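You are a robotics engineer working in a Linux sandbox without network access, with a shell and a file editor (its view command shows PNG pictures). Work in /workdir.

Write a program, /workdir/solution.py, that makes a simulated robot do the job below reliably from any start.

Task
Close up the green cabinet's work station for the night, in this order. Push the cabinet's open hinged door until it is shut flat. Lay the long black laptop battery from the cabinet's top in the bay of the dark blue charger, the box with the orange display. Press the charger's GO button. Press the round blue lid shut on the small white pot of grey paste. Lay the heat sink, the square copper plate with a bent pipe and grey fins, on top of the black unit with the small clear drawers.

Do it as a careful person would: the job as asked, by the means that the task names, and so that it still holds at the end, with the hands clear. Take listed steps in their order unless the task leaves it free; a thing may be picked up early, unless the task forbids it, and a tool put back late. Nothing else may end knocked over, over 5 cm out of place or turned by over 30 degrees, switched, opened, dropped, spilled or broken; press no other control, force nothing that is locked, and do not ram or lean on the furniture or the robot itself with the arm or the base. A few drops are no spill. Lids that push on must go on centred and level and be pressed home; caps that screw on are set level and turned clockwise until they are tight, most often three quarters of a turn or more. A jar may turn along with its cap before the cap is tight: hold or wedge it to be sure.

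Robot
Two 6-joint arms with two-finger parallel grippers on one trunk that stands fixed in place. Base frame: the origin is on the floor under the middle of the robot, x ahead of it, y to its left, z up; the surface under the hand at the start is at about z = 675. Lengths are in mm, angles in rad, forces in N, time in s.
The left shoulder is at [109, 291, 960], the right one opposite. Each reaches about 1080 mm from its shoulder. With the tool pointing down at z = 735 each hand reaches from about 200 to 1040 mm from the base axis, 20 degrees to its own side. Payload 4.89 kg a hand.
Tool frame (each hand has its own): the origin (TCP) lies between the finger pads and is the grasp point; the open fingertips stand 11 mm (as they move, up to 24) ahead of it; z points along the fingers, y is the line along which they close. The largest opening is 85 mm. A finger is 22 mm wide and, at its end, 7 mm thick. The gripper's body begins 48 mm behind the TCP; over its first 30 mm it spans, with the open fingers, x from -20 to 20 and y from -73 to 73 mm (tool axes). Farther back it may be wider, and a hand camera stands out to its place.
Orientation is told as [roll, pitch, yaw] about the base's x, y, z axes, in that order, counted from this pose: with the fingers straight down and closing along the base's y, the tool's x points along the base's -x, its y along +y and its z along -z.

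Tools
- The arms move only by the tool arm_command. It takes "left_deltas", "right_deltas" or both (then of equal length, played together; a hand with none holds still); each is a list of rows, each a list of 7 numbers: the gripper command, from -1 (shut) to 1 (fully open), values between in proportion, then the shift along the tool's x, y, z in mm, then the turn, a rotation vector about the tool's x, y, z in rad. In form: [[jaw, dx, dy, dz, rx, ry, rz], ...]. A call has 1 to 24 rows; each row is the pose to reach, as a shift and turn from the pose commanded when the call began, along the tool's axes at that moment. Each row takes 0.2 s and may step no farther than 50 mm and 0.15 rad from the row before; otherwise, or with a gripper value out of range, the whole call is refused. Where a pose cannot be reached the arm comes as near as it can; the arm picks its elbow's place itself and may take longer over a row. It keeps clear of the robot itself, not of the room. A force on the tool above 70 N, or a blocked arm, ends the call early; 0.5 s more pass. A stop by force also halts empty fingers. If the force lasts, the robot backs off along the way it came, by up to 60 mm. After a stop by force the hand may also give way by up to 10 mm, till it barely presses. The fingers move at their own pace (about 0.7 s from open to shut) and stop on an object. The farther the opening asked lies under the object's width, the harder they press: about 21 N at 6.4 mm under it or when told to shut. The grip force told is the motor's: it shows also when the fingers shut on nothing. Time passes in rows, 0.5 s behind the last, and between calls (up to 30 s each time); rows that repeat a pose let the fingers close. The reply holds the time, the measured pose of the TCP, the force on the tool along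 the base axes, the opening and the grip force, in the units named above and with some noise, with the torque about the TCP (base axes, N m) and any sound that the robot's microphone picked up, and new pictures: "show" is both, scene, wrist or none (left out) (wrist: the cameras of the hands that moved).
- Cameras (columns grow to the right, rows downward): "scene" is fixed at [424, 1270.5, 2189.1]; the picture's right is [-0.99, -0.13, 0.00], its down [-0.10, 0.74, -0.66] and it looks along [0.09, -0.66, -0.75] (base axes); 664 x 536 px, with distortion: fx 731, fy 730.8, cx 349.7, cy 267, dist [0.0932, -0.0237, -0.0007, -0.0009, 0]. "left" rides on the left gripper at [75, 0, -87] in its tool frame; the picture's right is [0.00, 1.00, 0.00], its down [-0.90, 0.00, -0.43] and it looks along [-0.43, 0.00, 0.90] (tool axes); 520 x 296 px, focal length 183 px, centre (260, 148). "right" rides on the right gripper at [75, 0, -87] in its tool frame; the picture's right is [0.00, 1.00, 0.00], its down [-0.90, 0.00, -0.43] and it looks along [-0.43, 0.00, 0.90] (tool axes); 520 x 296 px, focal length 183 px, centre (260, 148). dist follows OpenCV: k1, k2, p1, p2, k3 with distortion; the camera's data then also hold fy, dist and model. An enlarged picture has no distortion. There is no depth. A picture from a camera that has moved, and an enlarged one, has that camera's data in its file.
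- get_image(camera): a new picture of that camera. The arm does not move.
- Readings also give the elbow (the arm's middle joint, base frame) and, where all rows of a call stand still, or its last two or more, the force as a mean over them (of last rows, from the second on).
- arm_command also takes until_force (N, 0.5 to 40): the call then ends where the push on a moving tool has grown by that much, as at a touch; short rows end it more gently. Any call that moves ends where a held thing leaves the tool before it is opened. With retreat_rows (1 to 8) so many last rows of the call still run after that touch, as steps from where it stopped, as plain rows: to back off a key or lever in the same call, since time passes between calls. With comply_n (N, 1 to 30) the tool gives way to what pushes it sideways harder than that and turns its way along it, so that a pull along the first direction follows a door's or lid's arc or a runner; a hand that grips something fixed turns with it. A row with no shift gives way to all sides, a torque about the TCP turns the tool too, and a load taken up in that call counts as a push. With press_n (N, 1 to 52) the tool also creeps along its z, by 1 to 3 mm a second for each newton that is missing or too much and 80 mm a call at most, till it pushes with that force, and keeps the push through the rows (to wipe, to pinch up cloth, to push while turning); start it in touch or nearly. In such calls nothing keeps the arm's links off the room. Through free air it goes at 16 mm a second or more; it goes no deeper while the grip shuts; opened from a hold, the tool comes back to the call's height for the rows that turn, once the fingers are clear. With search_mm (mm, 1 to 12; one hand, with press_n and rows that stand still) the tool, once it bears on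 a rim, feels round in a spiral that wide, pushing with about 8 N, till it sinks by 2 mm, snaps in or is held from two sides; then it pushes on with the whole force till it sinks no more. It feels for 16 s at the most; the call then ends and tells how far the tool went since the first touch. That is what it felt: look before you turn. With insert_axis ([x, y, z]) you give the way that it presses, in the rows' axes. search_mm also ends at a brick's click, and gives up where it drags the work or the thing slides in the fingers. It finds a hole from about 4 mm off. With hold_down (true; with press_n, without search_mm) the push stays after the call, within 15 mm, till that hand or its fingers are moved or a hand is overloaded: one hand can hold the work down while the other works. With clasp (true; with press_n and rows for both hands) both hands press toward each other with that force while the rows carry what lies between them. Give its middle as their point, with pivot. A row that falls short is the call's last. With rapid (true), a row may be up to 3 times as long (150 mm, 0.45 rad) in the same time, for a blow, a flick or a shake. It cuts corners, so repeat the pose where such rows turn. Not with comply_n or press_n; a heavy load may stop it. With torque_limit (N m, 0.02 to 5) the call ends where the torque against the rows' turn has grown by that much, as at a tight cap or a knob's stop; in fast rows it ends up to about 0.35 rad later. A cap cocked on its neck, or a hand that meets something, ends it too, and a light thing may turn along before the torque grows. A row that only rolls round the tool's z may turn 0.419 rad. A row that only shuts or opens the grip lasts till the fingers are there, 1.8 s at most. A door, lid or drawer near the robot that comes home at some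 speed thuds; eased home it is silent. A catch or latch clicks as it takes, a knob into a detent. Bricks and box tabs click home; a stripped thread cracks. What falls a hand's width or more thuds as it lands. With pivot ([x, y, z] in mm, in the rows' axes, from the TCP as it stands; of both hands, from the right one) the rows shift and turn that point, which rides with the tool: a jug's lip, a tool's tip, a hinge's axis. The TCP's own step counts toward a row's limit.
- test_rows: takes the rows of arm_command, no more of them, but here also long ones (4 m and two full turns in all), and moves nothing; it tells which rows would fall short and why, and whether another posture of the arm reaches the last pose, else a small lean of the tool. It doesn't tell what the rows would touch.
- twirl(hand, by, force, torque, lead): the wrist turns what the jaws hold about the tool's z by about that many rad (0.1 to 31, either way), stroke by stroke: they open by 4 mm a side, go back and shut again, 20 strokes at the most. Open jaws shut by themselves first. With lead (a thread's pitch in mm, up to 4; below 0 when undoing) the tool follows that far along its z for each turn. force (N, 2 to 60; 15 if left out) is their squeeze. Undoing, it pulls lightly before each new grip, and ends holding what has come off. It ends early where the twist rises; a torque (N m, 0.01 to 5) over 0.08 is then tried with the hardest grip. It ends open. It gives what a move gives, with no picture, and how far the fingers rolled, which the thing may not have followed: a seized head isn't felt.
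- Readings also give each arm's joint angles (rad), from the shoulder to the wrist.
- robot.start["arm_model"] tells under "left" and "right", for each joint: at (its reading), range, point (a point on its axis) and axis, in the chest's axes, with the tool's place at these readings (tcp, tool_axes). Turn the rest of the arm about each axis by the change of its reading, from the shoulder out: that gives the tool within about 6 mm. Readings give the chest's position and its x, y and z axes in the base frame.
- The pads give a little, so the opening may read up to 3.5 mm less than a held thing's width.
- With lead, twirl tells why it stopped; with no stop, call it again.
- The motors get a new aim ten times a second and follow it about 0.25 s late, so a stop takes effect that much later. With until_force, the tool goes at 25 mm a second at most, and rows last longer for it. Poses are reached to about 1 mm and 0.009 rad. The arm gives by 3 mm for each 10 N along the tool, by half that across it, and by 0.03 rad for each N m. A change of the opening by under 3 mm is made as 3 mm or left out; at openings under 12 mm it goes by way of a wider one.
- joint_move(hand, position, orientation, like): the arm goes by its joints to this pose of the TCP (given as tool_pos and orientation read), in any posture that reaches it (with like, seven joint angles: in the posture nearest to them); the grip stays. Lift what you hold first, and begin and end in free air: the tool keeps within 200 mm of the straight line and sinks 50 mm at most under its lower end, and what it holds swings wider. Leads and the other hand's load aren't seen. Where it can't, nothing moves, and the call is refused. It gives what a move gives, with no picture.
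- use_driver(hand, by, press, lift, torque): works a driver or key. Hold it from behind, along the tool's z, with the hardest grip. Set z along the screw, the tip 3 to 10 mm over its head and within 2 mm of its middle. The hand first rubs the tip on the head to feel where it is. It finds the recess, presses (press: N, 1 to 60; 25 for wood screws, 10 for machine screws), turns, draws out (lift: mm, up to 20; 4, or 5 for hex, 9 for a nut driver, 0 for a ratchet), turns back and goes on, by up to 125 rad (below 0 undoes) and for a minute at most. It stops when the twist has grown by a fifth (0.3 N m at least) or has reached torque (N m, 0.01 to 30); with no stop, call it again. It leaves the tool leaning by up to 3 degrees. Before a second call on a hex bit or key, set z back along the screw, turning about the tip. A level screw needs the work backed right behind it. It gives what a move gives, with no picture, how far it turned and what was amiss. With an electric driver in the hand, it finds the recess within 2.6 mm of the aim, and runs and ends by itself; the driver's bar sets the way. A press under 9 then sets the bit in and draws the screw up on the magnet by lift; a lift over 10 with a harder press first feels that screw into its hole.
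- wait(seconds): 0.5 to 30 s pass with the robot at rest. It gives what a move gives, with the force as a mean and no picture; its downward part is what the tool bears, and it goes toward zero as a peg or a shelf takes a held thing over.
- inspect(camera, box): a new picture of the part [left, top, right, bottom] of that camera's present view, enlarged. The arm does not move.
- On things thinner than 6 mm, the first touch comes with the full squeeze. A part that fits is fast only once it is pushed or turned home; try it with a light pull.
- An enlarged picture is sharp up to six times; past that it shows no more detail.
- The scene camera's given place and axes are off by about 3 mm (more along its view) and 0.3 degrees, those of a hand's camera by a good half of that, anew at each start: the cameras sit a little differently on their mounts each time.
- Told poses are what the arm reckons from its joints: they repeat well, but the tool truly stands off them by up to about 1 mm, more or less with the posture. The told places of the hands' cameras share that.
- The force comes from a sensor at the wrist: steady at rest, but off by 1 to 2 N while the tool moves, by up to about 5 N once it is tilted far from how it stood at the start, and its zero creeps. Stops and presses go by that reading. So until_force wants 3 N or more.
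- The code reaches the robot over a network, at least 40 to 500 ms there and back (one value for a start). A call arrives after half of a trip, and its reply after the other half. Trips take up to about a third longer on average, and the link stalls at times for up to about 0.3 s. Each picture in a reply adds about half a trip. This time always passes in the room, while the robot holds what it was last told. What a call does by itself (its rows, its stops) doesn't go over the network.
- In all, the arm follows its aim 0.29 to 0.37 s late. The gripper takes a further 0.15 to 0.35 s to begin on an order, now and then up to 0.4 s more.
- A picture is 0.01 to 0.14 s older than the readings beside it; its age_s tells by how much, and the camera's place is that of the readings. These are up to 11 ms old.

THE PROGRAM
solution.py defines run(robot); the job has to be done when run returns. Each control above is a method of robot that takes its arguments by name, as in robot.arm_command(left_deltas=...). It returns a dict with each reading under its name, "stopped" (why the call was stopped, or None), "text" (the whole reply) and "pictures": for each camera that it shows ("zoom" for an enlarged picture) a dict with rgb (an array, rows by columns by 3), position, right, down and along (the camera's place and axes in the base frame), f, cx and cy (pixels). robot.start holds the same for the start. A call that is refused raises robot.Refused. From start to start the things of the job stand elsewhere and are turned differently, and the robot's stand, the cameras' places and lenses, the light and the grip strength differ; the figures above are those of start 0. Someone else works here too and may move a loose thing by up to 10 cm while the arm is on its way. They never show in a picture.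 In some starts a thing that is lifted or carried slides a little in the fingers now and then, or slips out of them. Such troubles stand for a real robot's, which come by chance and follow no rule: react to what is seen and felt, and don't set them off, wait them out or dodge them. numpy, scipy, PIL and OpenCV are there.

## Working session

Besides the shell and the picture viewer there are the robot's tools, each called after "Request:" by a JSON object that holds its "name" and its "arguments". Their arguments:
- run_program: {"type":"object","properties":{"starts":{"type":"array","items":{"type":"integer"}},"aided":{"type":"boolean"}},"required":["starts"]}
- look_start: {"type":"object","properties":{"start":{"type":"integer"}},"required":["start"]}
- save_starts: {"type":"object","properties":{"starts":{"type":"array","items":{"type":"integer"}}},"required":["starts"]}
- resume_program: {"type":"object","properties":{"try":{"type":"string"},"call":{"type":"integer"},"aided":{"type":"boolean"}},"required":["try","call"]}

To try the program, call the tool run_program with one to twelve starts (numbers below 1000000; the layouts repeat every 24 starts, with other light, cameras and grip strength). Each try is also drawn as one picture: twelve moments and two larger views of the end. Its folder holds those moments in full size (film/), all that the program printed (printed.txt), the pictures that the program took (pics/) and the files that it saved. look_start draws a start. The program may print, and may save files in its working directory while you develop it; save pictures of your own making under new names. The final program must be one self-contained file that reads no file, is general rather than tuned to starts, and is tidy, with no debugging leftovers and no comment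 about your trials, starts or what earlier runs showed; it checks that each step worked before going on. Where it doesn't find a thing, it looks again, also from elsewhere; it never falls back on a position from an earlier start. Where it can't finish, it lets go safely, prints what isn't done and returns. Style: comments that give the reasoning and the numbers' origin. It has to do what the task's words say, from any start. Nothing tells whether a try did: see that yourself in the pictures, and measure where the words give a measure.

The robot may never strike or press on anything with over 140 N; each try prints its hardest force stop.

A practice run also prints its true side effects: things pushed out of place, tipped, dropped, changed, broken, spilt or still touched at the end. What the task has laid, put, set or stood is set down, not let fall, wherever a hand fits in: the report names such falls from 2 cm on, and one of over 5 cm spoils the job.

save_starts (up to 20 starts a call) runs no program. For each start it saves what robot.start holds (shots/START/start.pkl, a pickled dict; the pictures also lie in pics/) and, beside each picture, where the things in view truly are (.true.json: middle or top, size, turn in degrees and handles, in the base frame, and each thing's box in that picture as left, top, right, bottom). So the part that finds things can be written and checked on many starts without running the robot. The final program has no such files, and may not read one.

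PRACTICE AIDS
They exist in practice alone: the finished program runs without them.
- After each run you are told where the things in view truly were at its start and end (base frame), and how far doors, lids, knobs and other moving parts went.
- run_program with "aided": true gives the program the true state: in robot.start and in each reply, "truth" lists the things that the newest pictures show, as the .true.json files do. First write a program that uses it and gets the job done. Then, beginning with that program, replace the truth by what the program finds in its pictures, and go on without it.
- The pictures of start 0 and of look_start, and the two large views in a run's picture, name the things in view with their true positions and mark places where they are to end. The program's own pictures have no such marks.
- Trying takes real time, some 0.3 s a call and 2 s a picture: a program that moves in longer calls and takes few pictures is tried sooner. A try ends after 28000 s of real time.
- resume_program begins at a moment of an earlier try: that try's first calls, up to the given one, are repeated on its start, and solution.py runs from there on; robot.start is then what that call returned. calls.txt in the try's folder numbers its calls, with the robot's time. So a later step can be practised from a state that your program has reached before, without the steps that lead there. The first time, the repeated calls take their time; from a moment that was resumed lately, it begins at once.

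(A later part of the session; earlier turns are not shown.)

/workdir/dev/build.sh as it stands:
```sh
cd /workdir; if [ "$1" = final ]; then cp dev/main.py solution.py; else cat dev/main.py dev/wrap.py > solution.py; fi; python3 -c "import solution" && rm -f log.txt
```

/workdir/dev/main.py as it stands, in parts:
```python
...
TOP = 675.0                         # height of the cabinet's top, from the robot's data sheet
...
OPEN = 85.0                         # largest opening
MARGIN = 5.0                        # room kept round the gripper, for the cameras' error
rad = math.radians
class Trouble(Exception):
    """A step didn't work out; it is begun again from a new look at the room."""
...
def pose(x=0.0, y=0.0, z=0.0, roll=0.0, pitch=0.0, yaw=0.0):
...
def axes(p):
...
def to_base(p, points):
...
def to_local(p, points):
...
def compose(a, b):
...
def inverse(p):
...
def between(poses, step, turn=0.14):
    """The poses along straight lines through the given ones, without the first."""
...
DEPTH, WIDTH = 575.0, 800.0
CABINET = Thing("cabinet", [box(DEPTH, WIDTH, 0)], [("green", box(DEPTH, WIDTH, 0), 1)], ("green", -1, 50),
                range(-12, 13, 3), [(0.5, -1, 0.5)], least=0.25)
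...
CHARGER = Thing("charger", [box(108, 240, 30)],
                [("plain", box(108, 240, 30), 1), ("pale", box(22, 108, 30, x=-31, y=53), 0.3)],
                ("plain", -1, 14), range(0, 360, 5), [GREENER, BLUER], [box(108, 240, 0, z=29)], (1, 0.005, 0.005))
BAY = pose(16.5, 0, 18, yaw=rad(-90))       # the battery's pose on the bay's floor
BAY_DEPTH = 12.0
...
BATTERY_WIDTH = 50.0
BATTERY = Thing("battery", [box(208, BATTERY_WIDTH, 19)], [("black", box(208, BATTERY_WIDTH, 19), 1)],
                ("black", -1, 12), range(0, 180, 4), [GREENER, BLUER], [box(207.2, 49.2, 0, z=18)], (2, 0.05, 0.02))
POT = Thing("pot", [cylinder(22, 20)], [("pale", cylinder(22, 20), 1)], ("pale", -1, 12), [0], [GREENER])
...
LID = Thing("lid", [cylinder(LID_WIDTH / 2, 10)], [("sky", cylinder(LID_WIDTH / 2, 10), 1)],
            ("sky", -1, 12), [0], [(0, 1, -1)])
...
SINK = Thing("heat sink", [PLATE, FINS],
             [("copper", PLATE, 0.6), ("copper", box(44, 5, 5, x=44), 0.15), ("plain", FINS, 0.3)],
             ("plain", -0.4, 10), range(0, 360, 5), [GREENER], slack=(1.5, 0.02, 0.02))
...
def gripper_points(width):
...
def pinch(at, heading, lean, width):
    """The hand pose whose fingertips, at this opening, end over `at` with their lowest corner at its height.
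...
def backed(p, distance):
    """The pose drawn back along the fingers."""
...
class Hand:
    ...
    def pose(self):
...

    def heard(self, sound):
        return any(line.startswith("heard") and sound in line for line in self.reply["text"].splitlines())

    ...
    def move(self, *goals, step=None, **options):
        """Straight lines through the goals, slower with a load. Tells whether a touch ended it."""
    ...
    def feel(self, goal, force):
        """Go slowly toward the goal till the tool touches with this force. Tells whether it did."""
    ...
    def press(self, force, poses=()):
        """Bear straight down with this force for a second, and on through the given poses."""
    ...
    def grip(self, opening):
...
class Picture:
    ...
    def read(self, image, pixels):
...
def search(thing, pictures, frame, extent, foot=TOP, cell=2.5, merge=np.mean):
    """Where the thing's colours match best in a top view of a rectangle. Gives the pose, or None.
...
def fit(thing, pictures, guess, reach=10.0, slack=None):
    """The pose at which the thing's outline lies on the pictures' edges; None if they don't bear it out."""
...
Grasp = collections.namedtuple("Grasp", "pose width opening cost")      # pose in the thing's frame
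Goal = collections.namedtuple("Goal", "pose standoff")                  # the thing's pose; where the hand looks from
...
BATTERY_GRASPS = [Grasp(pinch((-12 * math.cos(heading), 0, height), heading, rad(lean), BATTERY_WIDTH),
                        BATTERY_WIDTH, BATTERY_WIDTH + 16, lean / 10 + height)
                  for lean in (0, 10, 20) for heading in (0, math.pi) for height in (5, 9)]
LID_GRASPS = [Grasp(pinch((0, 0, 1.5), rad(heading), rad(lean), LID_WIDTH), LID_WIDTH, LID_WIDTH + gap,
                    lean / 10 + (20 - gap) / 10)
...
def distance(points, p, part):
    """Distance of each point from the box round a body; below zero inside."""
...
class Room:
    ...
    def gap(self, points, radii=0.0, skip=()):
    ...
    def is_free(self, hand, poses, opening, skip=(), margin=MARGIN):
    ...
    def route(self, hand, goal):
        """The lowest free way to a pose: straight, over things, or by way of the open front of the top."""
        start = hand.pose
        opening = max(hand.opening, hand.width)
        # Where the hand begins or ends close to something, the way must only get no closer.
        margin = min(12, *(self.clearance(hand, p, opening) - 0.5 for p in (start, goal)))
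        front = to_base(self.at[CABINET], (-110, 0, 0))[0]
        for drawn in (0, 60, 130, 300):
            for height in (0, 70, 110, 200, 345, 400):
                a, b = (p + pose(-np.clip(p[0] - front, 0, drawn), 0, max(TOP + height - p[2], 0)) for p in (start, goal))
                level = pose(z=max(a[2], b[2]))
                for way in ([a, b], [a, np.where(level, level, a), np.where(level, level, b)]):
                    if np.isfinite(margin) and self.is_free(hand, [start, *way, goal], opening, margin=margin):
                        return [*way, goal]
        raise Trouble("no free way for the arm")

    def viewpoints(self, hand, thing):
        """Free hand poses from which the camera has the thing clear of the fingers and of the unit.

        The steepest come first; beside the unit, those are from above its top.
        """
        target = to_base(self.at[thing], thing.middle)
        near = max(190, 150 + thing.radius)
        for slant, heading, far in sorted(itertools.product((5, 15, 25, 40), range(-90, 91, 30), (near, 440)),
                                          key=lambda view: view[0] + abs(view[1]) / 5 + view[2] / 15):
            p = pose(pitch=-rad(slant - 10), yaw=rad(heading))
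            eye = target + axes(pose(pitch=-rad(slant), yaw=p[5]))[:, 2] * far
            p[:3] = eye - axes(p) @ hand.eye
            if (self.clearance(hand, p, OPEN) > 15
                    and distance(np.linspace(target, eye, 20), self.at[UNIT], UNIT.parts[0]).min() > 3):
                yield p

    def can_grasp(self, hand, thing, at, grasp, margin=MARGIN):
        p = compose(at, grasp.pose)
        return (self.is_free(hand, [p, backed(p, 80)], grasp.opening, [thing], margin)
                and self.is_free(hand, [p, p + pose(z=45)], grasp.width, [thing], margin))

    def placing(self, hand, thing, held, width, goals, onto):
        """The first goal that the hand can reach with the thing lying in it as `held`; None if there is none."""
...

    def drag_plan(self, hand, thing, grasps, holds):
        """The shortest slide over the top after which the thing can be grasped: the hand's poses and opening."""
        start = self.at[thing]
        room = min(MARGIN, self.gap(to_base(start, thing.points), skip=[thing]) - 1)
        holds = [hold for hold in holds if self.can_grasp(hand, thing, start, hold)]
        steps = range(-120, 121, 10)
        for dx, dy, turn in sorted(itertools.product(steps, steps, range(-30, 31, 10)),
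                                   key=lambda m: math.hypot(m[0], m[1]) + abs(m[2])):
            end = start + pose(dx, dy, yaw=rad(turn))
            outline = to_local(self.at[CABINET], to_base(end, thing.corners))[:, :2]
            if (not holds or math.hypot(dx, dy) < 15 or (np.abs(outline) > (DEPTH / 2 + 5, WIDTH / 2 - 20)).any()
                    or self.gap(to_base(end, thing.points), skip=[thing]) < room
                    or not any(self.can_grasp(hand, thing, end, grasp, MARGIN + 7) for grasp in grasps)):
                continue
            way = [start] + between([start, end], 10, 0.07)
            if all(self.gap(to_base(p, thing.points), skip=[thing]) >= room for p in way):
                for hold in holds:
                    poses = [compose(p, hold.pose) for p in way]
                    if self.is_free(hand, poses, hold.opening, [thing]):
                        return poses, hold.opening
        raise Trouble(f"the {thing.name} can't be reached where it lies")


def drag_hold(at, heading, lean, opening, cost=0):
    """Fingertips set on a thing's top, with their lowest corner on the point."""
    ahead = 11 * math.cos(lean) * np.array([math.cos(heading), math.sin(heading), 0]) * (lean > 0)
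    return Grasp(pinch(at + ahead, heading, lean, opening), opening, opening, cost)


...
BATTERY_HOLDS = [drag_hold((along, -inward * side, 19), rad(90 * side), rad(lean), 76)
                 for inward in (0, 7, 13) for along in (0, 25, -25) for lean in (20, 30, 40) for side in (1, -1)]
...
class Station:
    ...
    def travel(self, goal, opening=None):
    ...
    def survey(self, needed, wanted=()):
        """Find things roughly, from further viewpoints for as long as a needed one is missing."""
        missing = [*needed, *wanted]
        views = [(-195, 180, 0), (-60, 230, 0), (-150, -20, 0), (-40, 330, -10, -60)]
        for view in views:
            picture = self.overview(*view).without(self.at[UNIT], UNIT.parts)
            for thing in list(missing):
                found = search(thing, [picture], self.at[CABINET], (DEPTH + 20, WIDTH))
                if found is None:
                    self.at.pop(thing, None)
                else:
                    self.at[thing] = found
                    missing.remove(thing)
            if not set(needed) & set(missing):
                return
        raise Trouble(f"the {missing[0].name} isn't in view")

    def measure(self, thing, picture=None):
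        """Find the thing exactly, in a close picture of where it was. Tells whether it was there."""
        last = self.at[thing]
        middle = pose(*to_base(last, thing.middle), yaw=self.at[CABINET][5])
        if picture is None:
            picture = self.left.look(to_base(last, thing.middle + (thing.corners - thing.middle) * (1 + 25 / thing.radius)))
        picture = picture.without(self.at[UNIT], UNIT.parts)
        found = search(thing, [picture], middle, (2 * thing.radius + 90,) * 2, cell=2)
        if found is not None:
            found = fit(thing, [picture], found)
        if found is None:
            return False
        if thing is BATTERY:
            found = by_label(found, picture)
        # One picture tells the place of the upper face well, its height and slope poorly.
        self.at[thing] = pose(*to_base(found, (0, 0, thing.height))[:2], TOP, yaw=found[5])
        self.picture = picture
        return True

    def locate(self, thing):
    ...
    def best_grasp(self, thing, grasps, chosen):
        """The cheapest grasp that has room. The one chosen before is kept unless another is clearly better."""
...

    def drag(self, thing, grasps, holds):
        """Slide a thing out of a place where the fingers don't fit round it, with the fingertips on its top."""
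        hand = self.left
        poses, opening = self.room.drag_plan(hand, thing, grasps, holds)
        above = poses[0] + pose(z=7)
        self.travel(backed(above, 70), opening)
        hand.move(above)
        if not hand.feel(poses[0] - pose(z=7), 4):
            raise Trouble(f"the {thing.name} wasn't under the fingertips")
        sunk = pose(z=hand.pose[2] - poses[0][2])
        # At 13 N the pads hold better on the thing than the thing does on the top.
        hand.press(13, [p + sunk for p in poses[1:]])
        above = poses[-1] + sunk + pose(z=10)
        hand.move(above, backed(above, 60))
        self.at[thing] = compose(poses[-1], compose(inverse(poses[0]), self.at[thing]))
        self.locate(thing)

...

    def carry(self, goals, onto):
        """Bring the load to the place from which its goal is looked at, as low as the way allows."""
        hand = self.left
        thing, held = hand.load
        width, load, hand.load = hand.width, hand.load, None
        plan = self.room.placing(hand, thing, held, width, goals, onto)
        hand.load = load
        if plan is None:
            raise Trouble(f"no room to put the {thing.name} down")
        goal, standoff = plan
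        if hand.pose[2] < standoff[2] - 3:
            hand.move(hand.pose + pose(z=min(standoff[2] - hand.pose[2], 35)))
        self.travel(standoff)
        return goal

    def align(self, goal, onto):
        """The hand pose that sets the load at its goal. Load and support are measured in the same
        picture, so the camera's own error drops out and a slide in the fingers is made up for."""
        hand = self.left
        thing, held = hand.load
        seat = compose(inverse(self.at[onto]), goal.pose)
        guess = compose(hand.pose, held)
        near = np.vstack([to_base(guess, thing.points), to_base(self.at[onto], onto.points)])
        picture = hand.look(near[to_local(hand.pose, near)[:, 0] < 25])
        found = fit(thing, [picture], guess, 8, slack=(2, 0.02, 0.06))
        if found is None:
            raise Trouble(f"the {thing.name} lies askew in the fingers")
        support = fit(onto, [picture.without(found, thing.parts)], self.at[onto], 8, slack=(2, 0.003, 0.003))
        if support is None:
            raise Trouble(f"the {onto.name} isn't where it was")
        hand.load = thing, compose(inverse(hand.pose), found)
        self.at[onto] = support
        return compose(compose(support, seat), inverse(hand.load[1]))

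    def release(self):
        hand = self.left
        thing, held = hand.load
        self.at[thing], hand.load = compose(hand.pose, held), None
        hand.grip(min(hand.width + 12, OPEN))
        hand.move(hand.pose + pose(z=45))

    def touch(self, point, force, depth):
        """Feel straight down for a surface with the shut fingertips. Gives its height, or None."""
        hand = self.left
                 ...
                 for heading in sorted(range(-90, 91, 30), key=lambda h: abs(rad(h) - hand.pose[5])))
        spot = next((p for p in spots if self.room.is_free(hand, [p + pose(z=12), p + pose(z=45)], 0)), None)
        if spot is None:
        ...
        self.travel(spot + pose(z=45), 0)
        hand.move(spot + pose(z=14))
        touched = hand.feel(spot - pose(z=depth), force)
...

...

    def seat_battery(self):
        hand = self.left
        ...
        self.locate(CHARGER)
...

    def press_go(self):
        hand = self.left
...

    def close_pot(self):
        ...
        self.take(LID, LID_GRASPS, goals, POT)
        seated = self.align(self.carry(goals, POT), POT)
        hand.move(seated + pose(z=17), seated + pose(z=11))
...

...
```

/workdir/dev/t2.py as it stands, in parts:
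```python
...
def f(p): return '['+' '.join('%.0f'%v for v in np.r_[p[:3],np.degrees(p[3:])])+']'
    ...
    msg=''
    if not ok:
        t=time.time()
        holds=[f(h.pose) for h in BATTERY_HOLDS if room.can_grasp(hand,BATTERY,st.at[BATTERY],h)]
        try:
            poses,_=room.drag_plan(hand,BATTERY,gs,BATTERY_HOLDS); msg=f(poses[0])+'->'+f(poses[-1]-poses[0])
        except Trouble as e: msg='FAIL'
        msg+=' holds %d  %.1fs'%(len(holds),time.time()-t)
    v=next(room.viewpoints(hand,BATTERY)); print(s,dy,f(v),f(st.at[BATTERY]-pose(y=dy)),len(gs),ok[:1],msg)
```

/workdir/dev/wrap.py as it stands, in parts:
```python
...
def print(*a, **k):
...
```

```bash
cd /workdir; cp dev/main.py dev/main_v1.py; python3 - <<'E'
s=open('dev/main.py').read()
def rep(a,b):
    global s
    assert s.count(a)>=1, a
    s=s.replace(a,b)
def cut(a,b,new):
    global s
    i=s.index(a); j=s.index(b,i); s=s[:i]+new+s[j:]

rep('''    def heard(self, sound):''','''    def bringing(self, p):
        """The pose that brings the load to p."""
        return compose(p, inverse(self.load[1]))

    def heard(self, sound):''')
rep('''LID_GRASPS =''','''# Where its middle can't be reached, it is pulled out by an end, the wrist leaning outward.
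BATTERY_ENDS = [Grasp(pinch((-off * math.cos(heading), 0, 9), heading, rad(lean), BATTERY_WIDTH),
                      BATTERY_WIDTH, BATTERY_WIDTH + 13, off / 10 + lean / 10)
                for off in (60, 76, 92) for lean in (20, 35) for heading in (0, math.pi)]
LID_GRASPS =''')
cut('''        for drawn in (0, 60, 130, 300):''','''    def viewpoints(''','''        for drawn, height in sorted(itertools.product((0, 60, 130, 300), (0, 70, 110, 200, 345, 400)),
                                    key=lambda detour: detour[0] / 4 + detour[1]):
            a, b = (p + pose(-np.clip(p[0] - front, 0, drawn), 0, max(TOP + height - p[2], 0)) for p in (start, goal))
            level = pose(z=max(a[2], b[2]))
            for way in ([a, b], [a, np.where(level, level, a), np.where(level, level, b)]):
                if np.isfinite(margin) and self.is_free(hand, [start, *way, goal], opening, margin=margin):
                    return [*way, goal]
        raise Trouble("no free way for the arm")

    def footing(self, thing, p):
        """The height that a thing lies at if its middle is at p: one that slipped may be on the charger or the pot."""
        for other in (CHARGER, POT):
            if other is not thing and other in self.at and distance(
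                    [(*p[:2], TOP + 10)], self.at[other], other.parts[0])[0] < -2:
                return TOP + other.height
        return TOP

''')
rep('''        p = compose(at, grasp.pose)
        return (self''','''        # The way down is felt, so the fingertips need no margin below them.
        p = compose(at, grasp.pose) + pose(z=MARGIN)
        return (self''')
cut('''    def drag_plan(self''','''def drag_hold(''','''    def slide_plan(self, hand, thing, grasps, holds, ends):
        """The first of the end poses at which the thing can be grasped, and to which one of the holds
        can slide it. Gives that hold and the thing's poses on the way, or None."""
        start = self.at[thing]
        room = min(MARGIN, self.gap(to_base(start, thing.points), skip=[thing]) - 1)
        holds = [hold for hold in holds if self.can_grasp(hand, thing, start, hold)]
        for end in ends if holds else ():
            outline = to_local(self.at[CABINET], to_base(end, thing.corners))[:, :2]
            if ((np.abs(outline) > (DEPTH / 2 + 5, WIDTH / 2 - 20)).any()
                    or self.gap(to_base(end, thing.points), skip=[thing]) < room
                    or not any(self.can_grasp(hand, thing, end, grasp, MARGIN + 7) for grasp in grasps)):
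                continue
            way = [start] + between([start, end], 10, 0.07)
            if all(self.gap(to_base(p, thing.points), skip=[thing]) >= room for p in way):
                for hold in holds:
                    if self.is_free(hand, [compose(p, hold.pose) for p in way], hold.opening, [thing]):
                        return hold, way
        return None

    def pull_plan(self, hand, thing, grasps, holds):
        """The shortest pull by an end. The other end trails, so the fingers have hardly any twist to bear."""
        start = self.at[thing]
        pulls = sorted(itertools.product(range(20, 161, 10), range(-30, 31, 5)), key=lambda m: m[0] + 3 * abs(m[1]))
        for side in (1, -1):
            tail = pose(-side * thing.radius)
            ends = [compose(compose(start, tail + pose(side * length, yaw=rad(turn))), inverse(tail))
                    for length, turn in pulls]
            ends = [start + np.r_[(end - start)[:5], rad(turn)] for end, (_, turn) in zip(ends, pulls)]
            plan = self.slide_plan(hand, thing, grasps, [h for h in holds if h.pose[0] * side > 0], ends)
            if plan:
                return plan
        return None

    def drag_plan(self, hand, thing, grasps, holds):
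        """The shortest slide in any direction, with the fingertips on the thing's top."""
        steps = range(-120, 121, 10)
        moves = sorted(itertools.product(steps, steps, range(-30, 31, 10)), key=lambda m: math.hypot(*m[:2]) + abs(m[2]))
        ends = [self.at[thing] + pose(dx, dy, yaw=rad(turn)) for dx, dy, turn in moves if math.hypot(dx, dy) > 15]
        return self.slide_plan(hand, thing, grasps, holds, ends)


''')
cut('''        found = search(thing, [picture], middle,''','''        if thing is BATTERY:
            found = by_label''','''        foot = last[2]
        for _ in range(2):
            found = search(thing, [picture], middle, (2 * thing.radius + 90,) * 2, foot, cell=2)
            if found is None:
                return False
            foot = self.room.footing(thing, found)
        # On another thing it may lie aslant, part way down into the bay or over the pot's rim.
        found = fit(thing, [picture], found, slack=(6, 0.1, 0.05) if foot > TOP else None)
        if found is None:
            return False
''')
rep("[:2], TOP, yaw=found[5])","[:2], foot, yaw=found[5])")
cut('''    def drag(self''','''    def carry(self''','''    def drag(self, thing, hold, way):
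        """Slide a thing along the way with the fingertips on its top."""
        hand = self.left
        poses = [compose(p, hold.pose) for p in way]
        above = poses[0] + pose(z=7)
        self.travel(backed(above, 70), hold.opening)
        hand.move(backed(above, 30))
        if not hand.feel(above, 4) and not hand.feel(poses[0] - pose(z=7), 4):
            raise Trouble(f"the {thing.name} wasn't under the fingertips")
        sunk = pose(z=hand.pose[2] - poses[0][2])
        # At 13 N the fingertips hold better on the thing than the thing does on the bare top.
        hand.press(13, [p + sunk for p in poses[1:]])
        above = poses[-1] + sunk + pose(z=10)
        hand.move(above, backed(above, 60))
        self.at[thing] = way[-1]

    def pull(self, hold, way):
        """Draw the load along the way by its end, raised just enough to ride over the cord, and let go."""
        hand = self.left
        poses = [compose(p, hold.pose) for p in way]
        hand.move(*(p + pose(z=9) for p in poses))
        hand.feel(poses[-1], 4)
        self.release()

    def close_on(self, thing, grasp):
        hand = self.left
        goal = compose(self.at[thing], grasp.pose)
        hand.opening = grasp.opening
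        hand.move(backed(goal, 80), backed(goal, 30))
        if hand.feel(goal, 5) and hand.pose[2] > goal[2] + 4:
            raise Trouble(f"the fingers met something beside the {thing.name}")
        hand.grip(0)
        # The pads give by up to 3.5 mm.
        if not grasp.width - 4 < hand.width < grasp.width + 3.5:
            hand.grip(grasp.opening)
            raise Trouble(f"the fingers didn't close on the {thing.name}")
        self.origin = hand.pose
        held = compose(inverse(hand.pose), self.at.pop(thing))
        held[1] -= to_base(held, grasp.pose[:3])[1]         # the fingers centre what they take
        hand.load = thing, held

    def take(self, thing, grasps, goals, onto, ends=(), holds=()):
        """Pick the thing up in a way that also lets it be put at one of the goals.

        Where the gripper has no room for that, the thing is first pulled by one of its ends or dragged.
        """
        hand, room = self.left, self.room
        grasps = [g for g in grasps if room.placing(hand, thing, inverse(g.pose), g.width, goals, onto)]
        chosen = None
        for _ in range(12):
            grasp, way = self.best_grasp(thing, grasps, chosen), None
            if grasp is None:
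                by_cost = sorted(ends, key=lambda end: end.cost - 3 * (end is chosen))
                grasp, way = room.pull_plan(hand, thing, grasps, by_cost) or (None, None)
            if grasp is None:
                plan = room.drag_plan(hand, thing, grasps + ends, holds)
                if plan is None:
                    raise Trouble(f"the {thing.name} can't be reached where it lies")
                self.drag(thing, *plan)
                self.locate(thing)
                continue
            chosen = grasp
            hover = backed(compose(self.at[thing], grasp.pose), 80)
            off = np.abs(compose(inverse(hover), hand.pose))
            if off[:3].max() > 12 or off[3:].max() > 0.15:
                # The last look is from just above it: someone may have moved it meanwhile.
                self.travel(hover, grasp.opening)
                if not self.measure(thing):
                    raise Trouble(f"the {thing.name} isn't where it was")
                continue
            self.close_on(thing, grasp)
            if way is None:
                return
            self.pull(grasp, way)
            self.locate(thing)
        raise Trouble(f"no grasp on the {thing.name}")

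''')
rep("ends=(), holds=()):","ends=[], holds=[]):")
rep('''        """The hand pose that sets the load at its goal. Load and support are measured in the same
        picture, so the camera's own error drops out and a slide in the fingers is made up for."""''','''        """Measure load and support in one picture, and give the goal anew.

        That way the camera's own error drops out, and a slide in the fingers is made up for.
        """''')
rep("slack=(2, 0.02, 0.06))","slack=(4, 0.02, 0.06))")
rep("        return compose(compose(support, seat), inverse(hand.load[1]))","        return compose(support, seat)")
cut('''    def seat_battery(self):''','''    def press_go(self):''','''    def slide_home(self, direction, length):
        """Move the battery along the bay, just off the rim, till its low end meets the wall, and let go."""
        hand = self.left
        hand.move(hand.pose + pose(z=1))
        hand.feel(hand.aim + pose(*direction * length), 3)
        self.release()

    def lower_battery(self):
        """The bay is only 4 mm longer than the battery. So that goes in with its far end first, 8 mm short."""
        hand = self.left
        # Seen from 35 mm short of the bay, the ends of both battery and charger are in view.
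        goals = [Goal(compose(self.at[CHARGER], BAY), (-35, 0, BAY_DEPTH + 14))]
        self.take(BATTERY, BATTERY_GRASPS, goals, CHARGER, BATTERY_ENDS, BATTERY_HOLDS)
        ahead = math.copysign(1, math.cos(hand.load[1][5]))
        for _ in range(3):
            bay = self.align(self.carry(goals, CHARGER), CHARGER)
            dipped = hand.bringing(compose(bay, pose(-8 * ahead, pitch=rad(4) * ahead)))
            above = dipped + pose(z=BAY_DEPTH + 13)
            hand.move(above)
            hand.feel(dipped, 4)
            # With the battery between the bay's walls, it is the fingertips that meet the rim.
            if to_base(hand.pose, gripper_points(hand.width))[:, 2].min() < TOP + CHARGER.height + 3.5:
                self.slide_home(axes(bay)[:, 0] * ahead, 20)
                return
            hand.move(above)
        raise Trouble("the battery doesn't go into the bay")

    def settle_battery(self, off):
        """Draw a battery that lies part way in onto the bay's middle line, by closing the fingers there."""
        hand = self.left
        bay = compose(self.at[CHARGER], BAY)
        grasp = pinch(to_base(bay, (off[0], 0, BAY_DEPTH + 1.5)), bay[5], 0, BATTERY_WIDTH)
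        self.travel(grasp + pose(z=50), OPEN)
        hand.move(grasp + pose(z=20))
        hand.feel(grasp, 4)
        hand.grip(0)
        hand.load = BATTERY, compose(inverse(hand.pose), compose(bay, pose(off[0], z=BAY_DEPTH / 2)))
        self.origin = hand.pose
        self.slide_home(axes(bay)[:, 0] * -np.sign(off[0]), abs(off[0]) + 4)

    def seat_battery(self):
        hand = self.left
        self.survey([CHARGER, BATTERY], [POT, LID, SINK])
        for _ in range(4):
            self.locate(CHARGER)
            if not self.measure(BATTERY, self.picture) or self.at[BATTERY][2] == TOP:
                self.locate(BATTERY)
            bay = compose(self.at[CHARGER], BAY)
            off = compose(inverse(bay), self.at[BATTERY])
            if abs(off[0]) > 30 or abs(off[1]) > 14 or abs(math.sin(off[5])) > 0.08:
                self.lower_battery()
                continue
            # With an end or a side on the rim, its middle is 6 mm higher than on the floor.
            top = np.array([*bay[:2], TOP + BAY[2] + BATTERY.height])
            self.at[BATTERY] = bay
            height = self.touch(top, 6, 5)
            hand.move(hand.pose + pose(z=40))
            if height is not None and height < top[2] + 3:
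                return
            self.settle_battery(off)
        raise Trouble("the battery doesn't lie flat in the bay")

''')
rep("hand.move(spot + pose(z=14))","hand.move(spot + pose(z=18))")
rep("[p + pose(z=12), p + pose(z=45)]","[p + pose(z=18), p + pose(z=45)]")
rep("seated = self.align(self.carry(goals, POT), POT)","shut = self.align(self.carry(goals, POT), POT)\n        seated = hand.bringing(shut)")
rep('''        self.at[thing], hand.load = compose(hand.pose, held), None
''','''        p, hand.load = compose(hand.pose, held), None
        self.at[thing] = pose(*p[:2], self.room.footing(thing, p), yaw=p[5])
''')
rep('''                    self.at[thing] = found
''','''                    self.at[thing] = pose(*found[:2], self.room.footing(thing, found), yaw=found[5])
''')
open('dev/main.py','w').write(s)
s=open('dev/t2.py').read()
i=s.index("    if not ok:"); 
s=s[:i]+'''    if not ok:
        t=time.time()
        plan=room.pull_plan(hand,BATTERY,gs,sorted(BATTERY_ENDS,key=lambda g:g.cost)); msg='pull '
        if plan is None: plan=room.drag_plan(hand,BATTERY,gs+BATTERY_ENDS,BATTERY_HOLDS); msg='drag '
        msg+='FAIL' if plan is None else f(plan[0].pose)+'->'+f(plan[1][-1]-plan[1][0])
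        msg+='  %.1fs'%(time.time()-t)
    print(s,dy,f(st.at[BATTERY]-pose(y=dy)),len(gs),ok[:1],msg)
'''
open('dev/t2.py','w').write(s)
E
python3 dev/t2.py 0 1 2 3 6 7 8 10 11 12 14 15 17 18 20 21 22
```

```text
0 0.0 [780 115 680 0 0 -91] 12 [] pull [-67 0 32 0 -20 0]->[-18 19 0 0 0 10]  0.2s
1 -100.0 [811 97 676 0 0 91] 12 [] pull [99 -0 32 0 -20 180]->[-1 80 0 0 0 0]  0.3s
2 50.0 [797 133 674 0 0 -114] 12 [] pull [88 -0 32 0 -35 180]->[-61 -137 0 0 0 0]  0.7s
3 0.0 [813 87 678 0 0 -90] 12 [] pull [-99 0 32 0 -20 0]->[0 90 0 0 0 0]  0.4s
6 0.0 [786 120 678 0 0 71] 12 [] pull [83 -0 32 0 -20 180]->[23 66 0 0 0 0]  0.3s
7 0.0 [828 189 674 0 0 -174] 12 [] pull [67 -0 32 0 -20 180]->[-20 -2 0 0 0 0]  0.1s
8 -100.0 [803 139 678 0 0 -85] 12 [] pull [-67 0 32 0 -20 0]->[-3 30 0 0 0 0]  0.1s
10 -100.0 [880 198 674 0 0 6] 12 [] pull [-72 0 32 0 -35 0]->[-70 -7 0 0 0 0]  0.2s
11 0.0 [779 116 678 0 0 -96] 12 [] pull [-67 0 32 0 -20 0]->[-16 30 0 0 0 10]  0.3s
12 -50.0 [944 191 674 0 0 -5] 12 [] drag [-25 -3 36 0 -30 -90]->[-10 20 0 0 0 0]  0.2s
14 0.0 [782 99 678 0 0 -84] 12 [] pull [-67 0 32 0 -20 0]->[-6 60 0 0 0 0]  0.3s
15 0.0 [763 96 678 0 0 90] 12 [] pull [67 -0 32 0 -20 180]->[-9 40 0 0 0 5]  0.2s
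17 0.0 [788 107 678 0 0 101] 12 [] pull [67 -0 32 0 -20 180]->[-8 39 0 0 0 0]  0.1s
18 -100.0 [763 152 680 0 0 -72] 12 ['[-12 0 26 0 -0 0]'] 
20 -50.0 [751 83 678 0 0 83] 12 [] pull [72 -0 32 0 -35 180]->[10 79 0 0 0 0]  0.4s
21 -50.0 [794 82 678 0 0 -78] 12 [] pull [-72 0 32 0 -35 0]->[-15 68 0 0 0 0]  0.4s
22 -50.0 [802 110 676 0 0 97] 12 [] pull [67 -0 32 0 -20 180]->[-7 60 0 0 0 0]  0.2s
```

```bash
cd /workdir; cat > dev/ed.py <<'E'
class Ed:
    def __init__(s, f='/workdir/dev/main.py'): s.f=f; s.s=open(f).read()
    def rep(s,a,b,all=False):
        assert s.s.count(a)==1 or (all and s.s.count(a)), (s.s.count(a),a)
        s.s=s.s.replace(a,b)
    def cut(s,a,b,new):
        i=s.s.index(a); j=s.s.index(b,i); s.s=s.s[:i]+new+s.s[j:]
    def save(s): open(s.f,'w').write(s.s)
E
python3 - <<'E'
import sys; sys.path.insert(0,'dev'); from ed import Ed
e=Ed()
e.cut('    def slide_plan(','        start = self.at[thing]','''    def slide_plan(self, hand, thing, grasps, holds, moves):
        """The first move after which the thing can be grasped, and that one of the holds can make.

        A move is a change of pose, and the end of the thing (1, -1, or 0 for any) that the hold must be at.
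        Gives the hold and the thing's poses on the way, or None.
        """
''')
e.rep('''        for end in ends if holds else ():
''','''        for move, side in moves:
            end, usable = start + move, [hold for hold in holds if hold.pose[0] * side >= 0]
''')
e.rep("            if ((np.abs(outline) >","            if (not usable or (np.abs(outline) >")
e.rep('''                for hold in holds:
                    if self.is_free''','''                for hold in usable:
                    if self.is_free''')
e.cut("        start = self.at[thing]\n        pulls =","    def drag_plan(",'''        pulls = sorted(itertools.product(range(20, 161, 10), np.radians(range(-30, 31, 5)), (1, -1)),
                       key=lambda pull: pull[0] + 170 * abs(pull[1]))
        m, half = axes(self.at[thing]), thing.radius
        moves = [(pose(*m @ (length - half * (1 - math.cos(turn)), half * math.sin(turn), 0) * side, yaw=turn), side)
                 for length, turn, side in pulls]
        return self.slide_plan(hand, thing, grasps, holds, moves)

''')
e.cut("        moves = sorted(itertools.product(steps","def drag_hold",'''        drags = sorted(itertools.product(steps, steps, range(-30, 31, 10)), key=lambda m: math.hypot(*m[:2]) + abs(m[2]))
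        moves = [(pose(dx, dy, yaw=rad(turn)), 0) for dx, dy, turn in drags if math.hypot(dx, dy) > 15]
        return self.slide_plan(hand, thing, grasps, holds, moves)


''')
e.save()
E
python3 dev/t2.py 2 7 10; sh dev/build.sh
```

```text
2 50.0 [797 133 674 0 0 -114] 12 [] pull [-72 0 32 0 -35 0]->[24 55 0 0 0 0]  0.3s
7 0.0 [828 189 674 0 0 -174] 12 [] pull [67 -0 32 0 -20 180]->[-20 -2 0 0 0 0]  0.1s
10 -100.0 [880 198 674 0 0 6] 12 [] pull [-72 0 32 0 -35 0]->[-70 -7 0 0 0 0]  0.2s
```

Request:
{"name": "run_program", "arguments": {"starts": [2,3], "aided": true}}

```text
start 2: the program ran to its end; ended at 208 s after 119 calls; force stops 0; side effects: none; picture: runs/013_start2/film.png
truly, at the start (base frame, mm): green cabinet left door middle [436.0, 393.0, 341.0], turned to 15.0 degrees (shut 0.0, open 100.0); high-capacity spare battery middle [797.0, 183.0, 684.0], turned -114.0 degrees; battery charger bay top [654.0, 200.0, 693.0], turned -90.0 degrees; charge button middle [606.0, 120.0, 707.0], slid to -0.0 (shut 0.0, open 2.0); thermal paste pot middle [521.0, 322.0, 685.0], turned -140.0 degrees; copper heat sink middle [834.0, 413.0, 680.0], turned -168.0 degrees; small parts cabinet top top [920.0, 10.0, 975.0], turned -90.0 degrees
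truly, at the end (base frame, mm): green cabinet left door middle [485.0, 388.0, 341.0], turned to -0.0 degrees (shut 0.0, open 100.0); high-capacity spare battery middle [654.0, 198.0, 703.0], turned -90.0 degrees; battery charger bay top [654.0, 197.0, 693.0], turned -90.0 degrees; charge button middle [606.0, 117.0, 707.0], slid to -0.0 (shut 0.0, open 2.0); thermal paste pot middle [522.0, 321.0, 685.0], turned -140.0 degrees; copper heat sink middle [930.0, 72.0, 980.0], turned -135.0 degrees; small parts cabinet top top [920.0, 10.0, 975.0], turned -90.0 degrees; top left small parts cabinet drawer middle [915.0, 155.0, 923.0], slid to 0.0 (shut 0.0, open 125.0); plastic paste spreader middle [583.0, 414.0, 678.0], turned -10.0 degrees; paste pot lid middle [522.0, 321.0, 693.0], turned -60.0 degrees; second left small parts cabinet drawer middle [915.0, 155.0, 850.0], slid to 0.0 (shut 0.0, open 125.0); battery charger middle [637.0, 197.0, 690.0], turned -90.0 degrees; wireless card middle [881.0, 155.0, 761.0], turned -90.0 degrees; top second small parts cabinet drawer middle [915.0, 58.0, 923.0], slid to 0.0 (shut 0.0, open 125.0); battery charger plug middle [1044.0, 300.0, 860.0], turned -90.0 degrees; third left small parts cabinet drawer middle [915.0, 155.0, 777.0], slid to 0.0 (shut 0.0, open 125.0)
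truly, parts that move: green cabinet left door turns from 0 (shut) to 100 (open) degrees: 15 at the start, -0 to 15 on the way, -0 at the end; charge button slides from 0 (shut) to 2 (open) mm: -0 at the start, -0 to 1.4 on the way, -0 at the end; top left small parts cabinet drawer slides from 0 (shut) to 125 (open) mm: 0 at the start, 0 to 0 on the way, 0 at the end; second left small parts cabinet drawer slides from 0 (shut) to 125 (open) mm: 0 at the start, 0 to 0 on the way, 0 at the end; top second small parts cabinet drawer slides from 0 (shut) to 125 (open) mm: 0 at the start, 0 to 0 on the way, 0 at the end; green cabinet right door turns from 0 (shut) to 100 (open) degrees: 0 at the start, 0 to 0 on the way, 0 at the end; third left small parts cabinet drawer slides from 0 (shut) to 125 (open) mm: 0 at the start, 0 to 0 on the way, 0 at the end; second second small parts cabinet drawer slides from 0 (shut) to 125 (open) mm: 0 at the start, 0 to 0 on the way, 0 at the end
lay the battery in the charger: the battery isn't where it was
All done.

start 3: the program ran to its end; ended at 182 s after 111 calls; force stops 0; side effects: spare battery on the floor; charger was pushed out of place; paste pot was pushed out of place; organiser drawer1 was changed; spare battery was dropped, not set down; picture: runs/013_start3/film.png
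truly, at the start (base frame, mm): green cabinet left door middle [436.0, 343.0, 341.0], turned to 15.0 degrees (shut 0.0, open 100.0); high-capacity spare battery middle [813.0, 87.0, 687.0], turned -90.0 degrees; battery charger bay top [655.0, 150.0, 693.0], turned -90.0 degrees; charge button middle [606.0, 70.0, 707.0], slid to -0.0 (shut 0.0, open 2.0); thermal paste pot middle [733.0, 311.0, 685.0], turned 73.0 degrees; copper heat sink middle [872.0, 367.0, 680.0], turned -89.0 degrees; small parts cabinet top top [920.0, -40.0, 975.0], turned -90.0 degrees
truly, at the end (base frame, mm): green cabinet left door middle [485.0, 338.0, 341.0], turned to -0.0 degrees (shut 0.0, open 100.0); high-capacity spare battery middle [359.0, 653.0, 9.0], turned 125.0 degrees; battery charger bay top [597.0, 133.0, 693.0], turned -84.0 degrees; charge button middle [557.0, 48.0, 707.0], slid to -0.0 (shut 0.0, open 2.0); thermal paste pot middle [807.0, 303.0, 685.0], turned -158.0 degrees; copper heat sink middle [872.0, 367.0, 680.0], turned -89.0 degrees; small parts cabinet top top [920.0, -40.0, 975.0], turned -90.0 degrees; top left small parts cabinet drawer middle [915.0, 105.0, 923.0], slid to 0.0 (shut 0.0, open 125.0); battery charger plug middle [1044.0, 250.0, 860.0], turned -90.0 degrees; paste pot lid middle [693.0, 381.0, 680.0], turned -96.0 degrees; second left small parts cabinet drawer middle [915.0, 105.0, 850.0], slid to 0.0 (shut 0.0, open 125.0); battery charger cord middle [860.0, 233.0, 714.0]
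truly, parts that move: green cabinet left door turns from 0 (shut) to 100 (open) degrees: 15 at the start, -0 to 15 on the way, -0 at the end; charge button slides from 0 (shut) to 2 (open) mm: -0 at the start, -0 to -0 on the way, -0 at the end; top left small parts cabinet drawer slides from 0 (shut) to 125 (open) mm: 0 at the start, 0 to 0 on the way, 0 at the end; second left small parts cabinet drawer slides from 0 (shut) to 125 (open) mm: 0 at the start, 0 to 0 on the way, 0 at the end; green cabinet right door turns from 0 (shut) to 100 (open) degrees: 0 at the start, 0 to 0 on the way, 0 at the end; top second small parts cabinet drawer slides from 0 (shut) to 125 (open) mm: 0 at the start, 0 to 0 on the way, 0 at the end; third left small parts cabinet drawer slides from 0 (shut) to 125 (open) mm: 0 at the start, 0 to 0 on the way, 0 at the end; second second small parts cabinet drawer slides from 0 (shut) to 125 (open) mm: 0 at the start, 0 to 0 on the way, 0 at the end
lay the battery in the charger: the battery lies askew in the fingers
the battery slipped out of the fingers
lay the battery in the charger: the battery isn't in view
lay the battery in the charger: the battery isn't in view
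lay the battery in the charger: the battery isn't in view
lay the battery in the charger: the battery isn't in view
lay the battery in the charger: the battery isn't in view
lay the battery in the charger: the battery isn't in view
lay the battery in the charger: the battery isn't in view
Not done: lay the battery in the charger, press GO, press the lid on the pot, lay the heat sink on the unit, withdraw
```

```bash
cd /workdir && ls runs | tail -20 && cat dev/lg.sh && wc -l dev/main.py && ls runs/013_start3 | head -50
```

```text
005_start3
006_start3
007_start0
008_start1
008_start10
008_start12
008_start15
008_start17
008_start19
008_start2
008_start7
009_start1
010_start1
010_start2
011_start1
012_start0
012_start1
012_start2
013_start2
013_start3
# lg.sh run from-pattern nlines
sed -n "/$2/,\$p" runs/$1/log.txt | head -${3:-40} | sed -E "s/(seat_battery|close_pot|shelve_sink)>//; s/\{'camera.*//; s/>move//; s/locate>measure>//" | cut -c1-${4:-150}
1144 dev/main.py
calls.txt
film
film.png
log.txt
p001.pkl
p002.pkl
p003.pkl
p005.pkl
p007.pkl
p008.pkl
p010.pkl
p016.pkl
p018.pkl
p020.pkl
p022.pkl
p025.pkl
p035.pkl
p037.pkl
p044.pkl
p050.pkl
p052.pkl
p054.pkl
p056.pkl
p059.pkl
p061.pkl
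p063.pkl
p065.pkl
p068.pkl
p070.pkl
p072.pkl
p074.pkl
p077.pkl
p079.pkl
p081.pkl
p083.pkl
p086.pkl
p088.pkl
p090.pkl
p092.pkl
p095.pkl
p097.pkl
p099.pkl
p101.pkl
p104.pkl
p106.pkl
p108.pkl
p110.pkl
pics
printed.txt
solution.py
```

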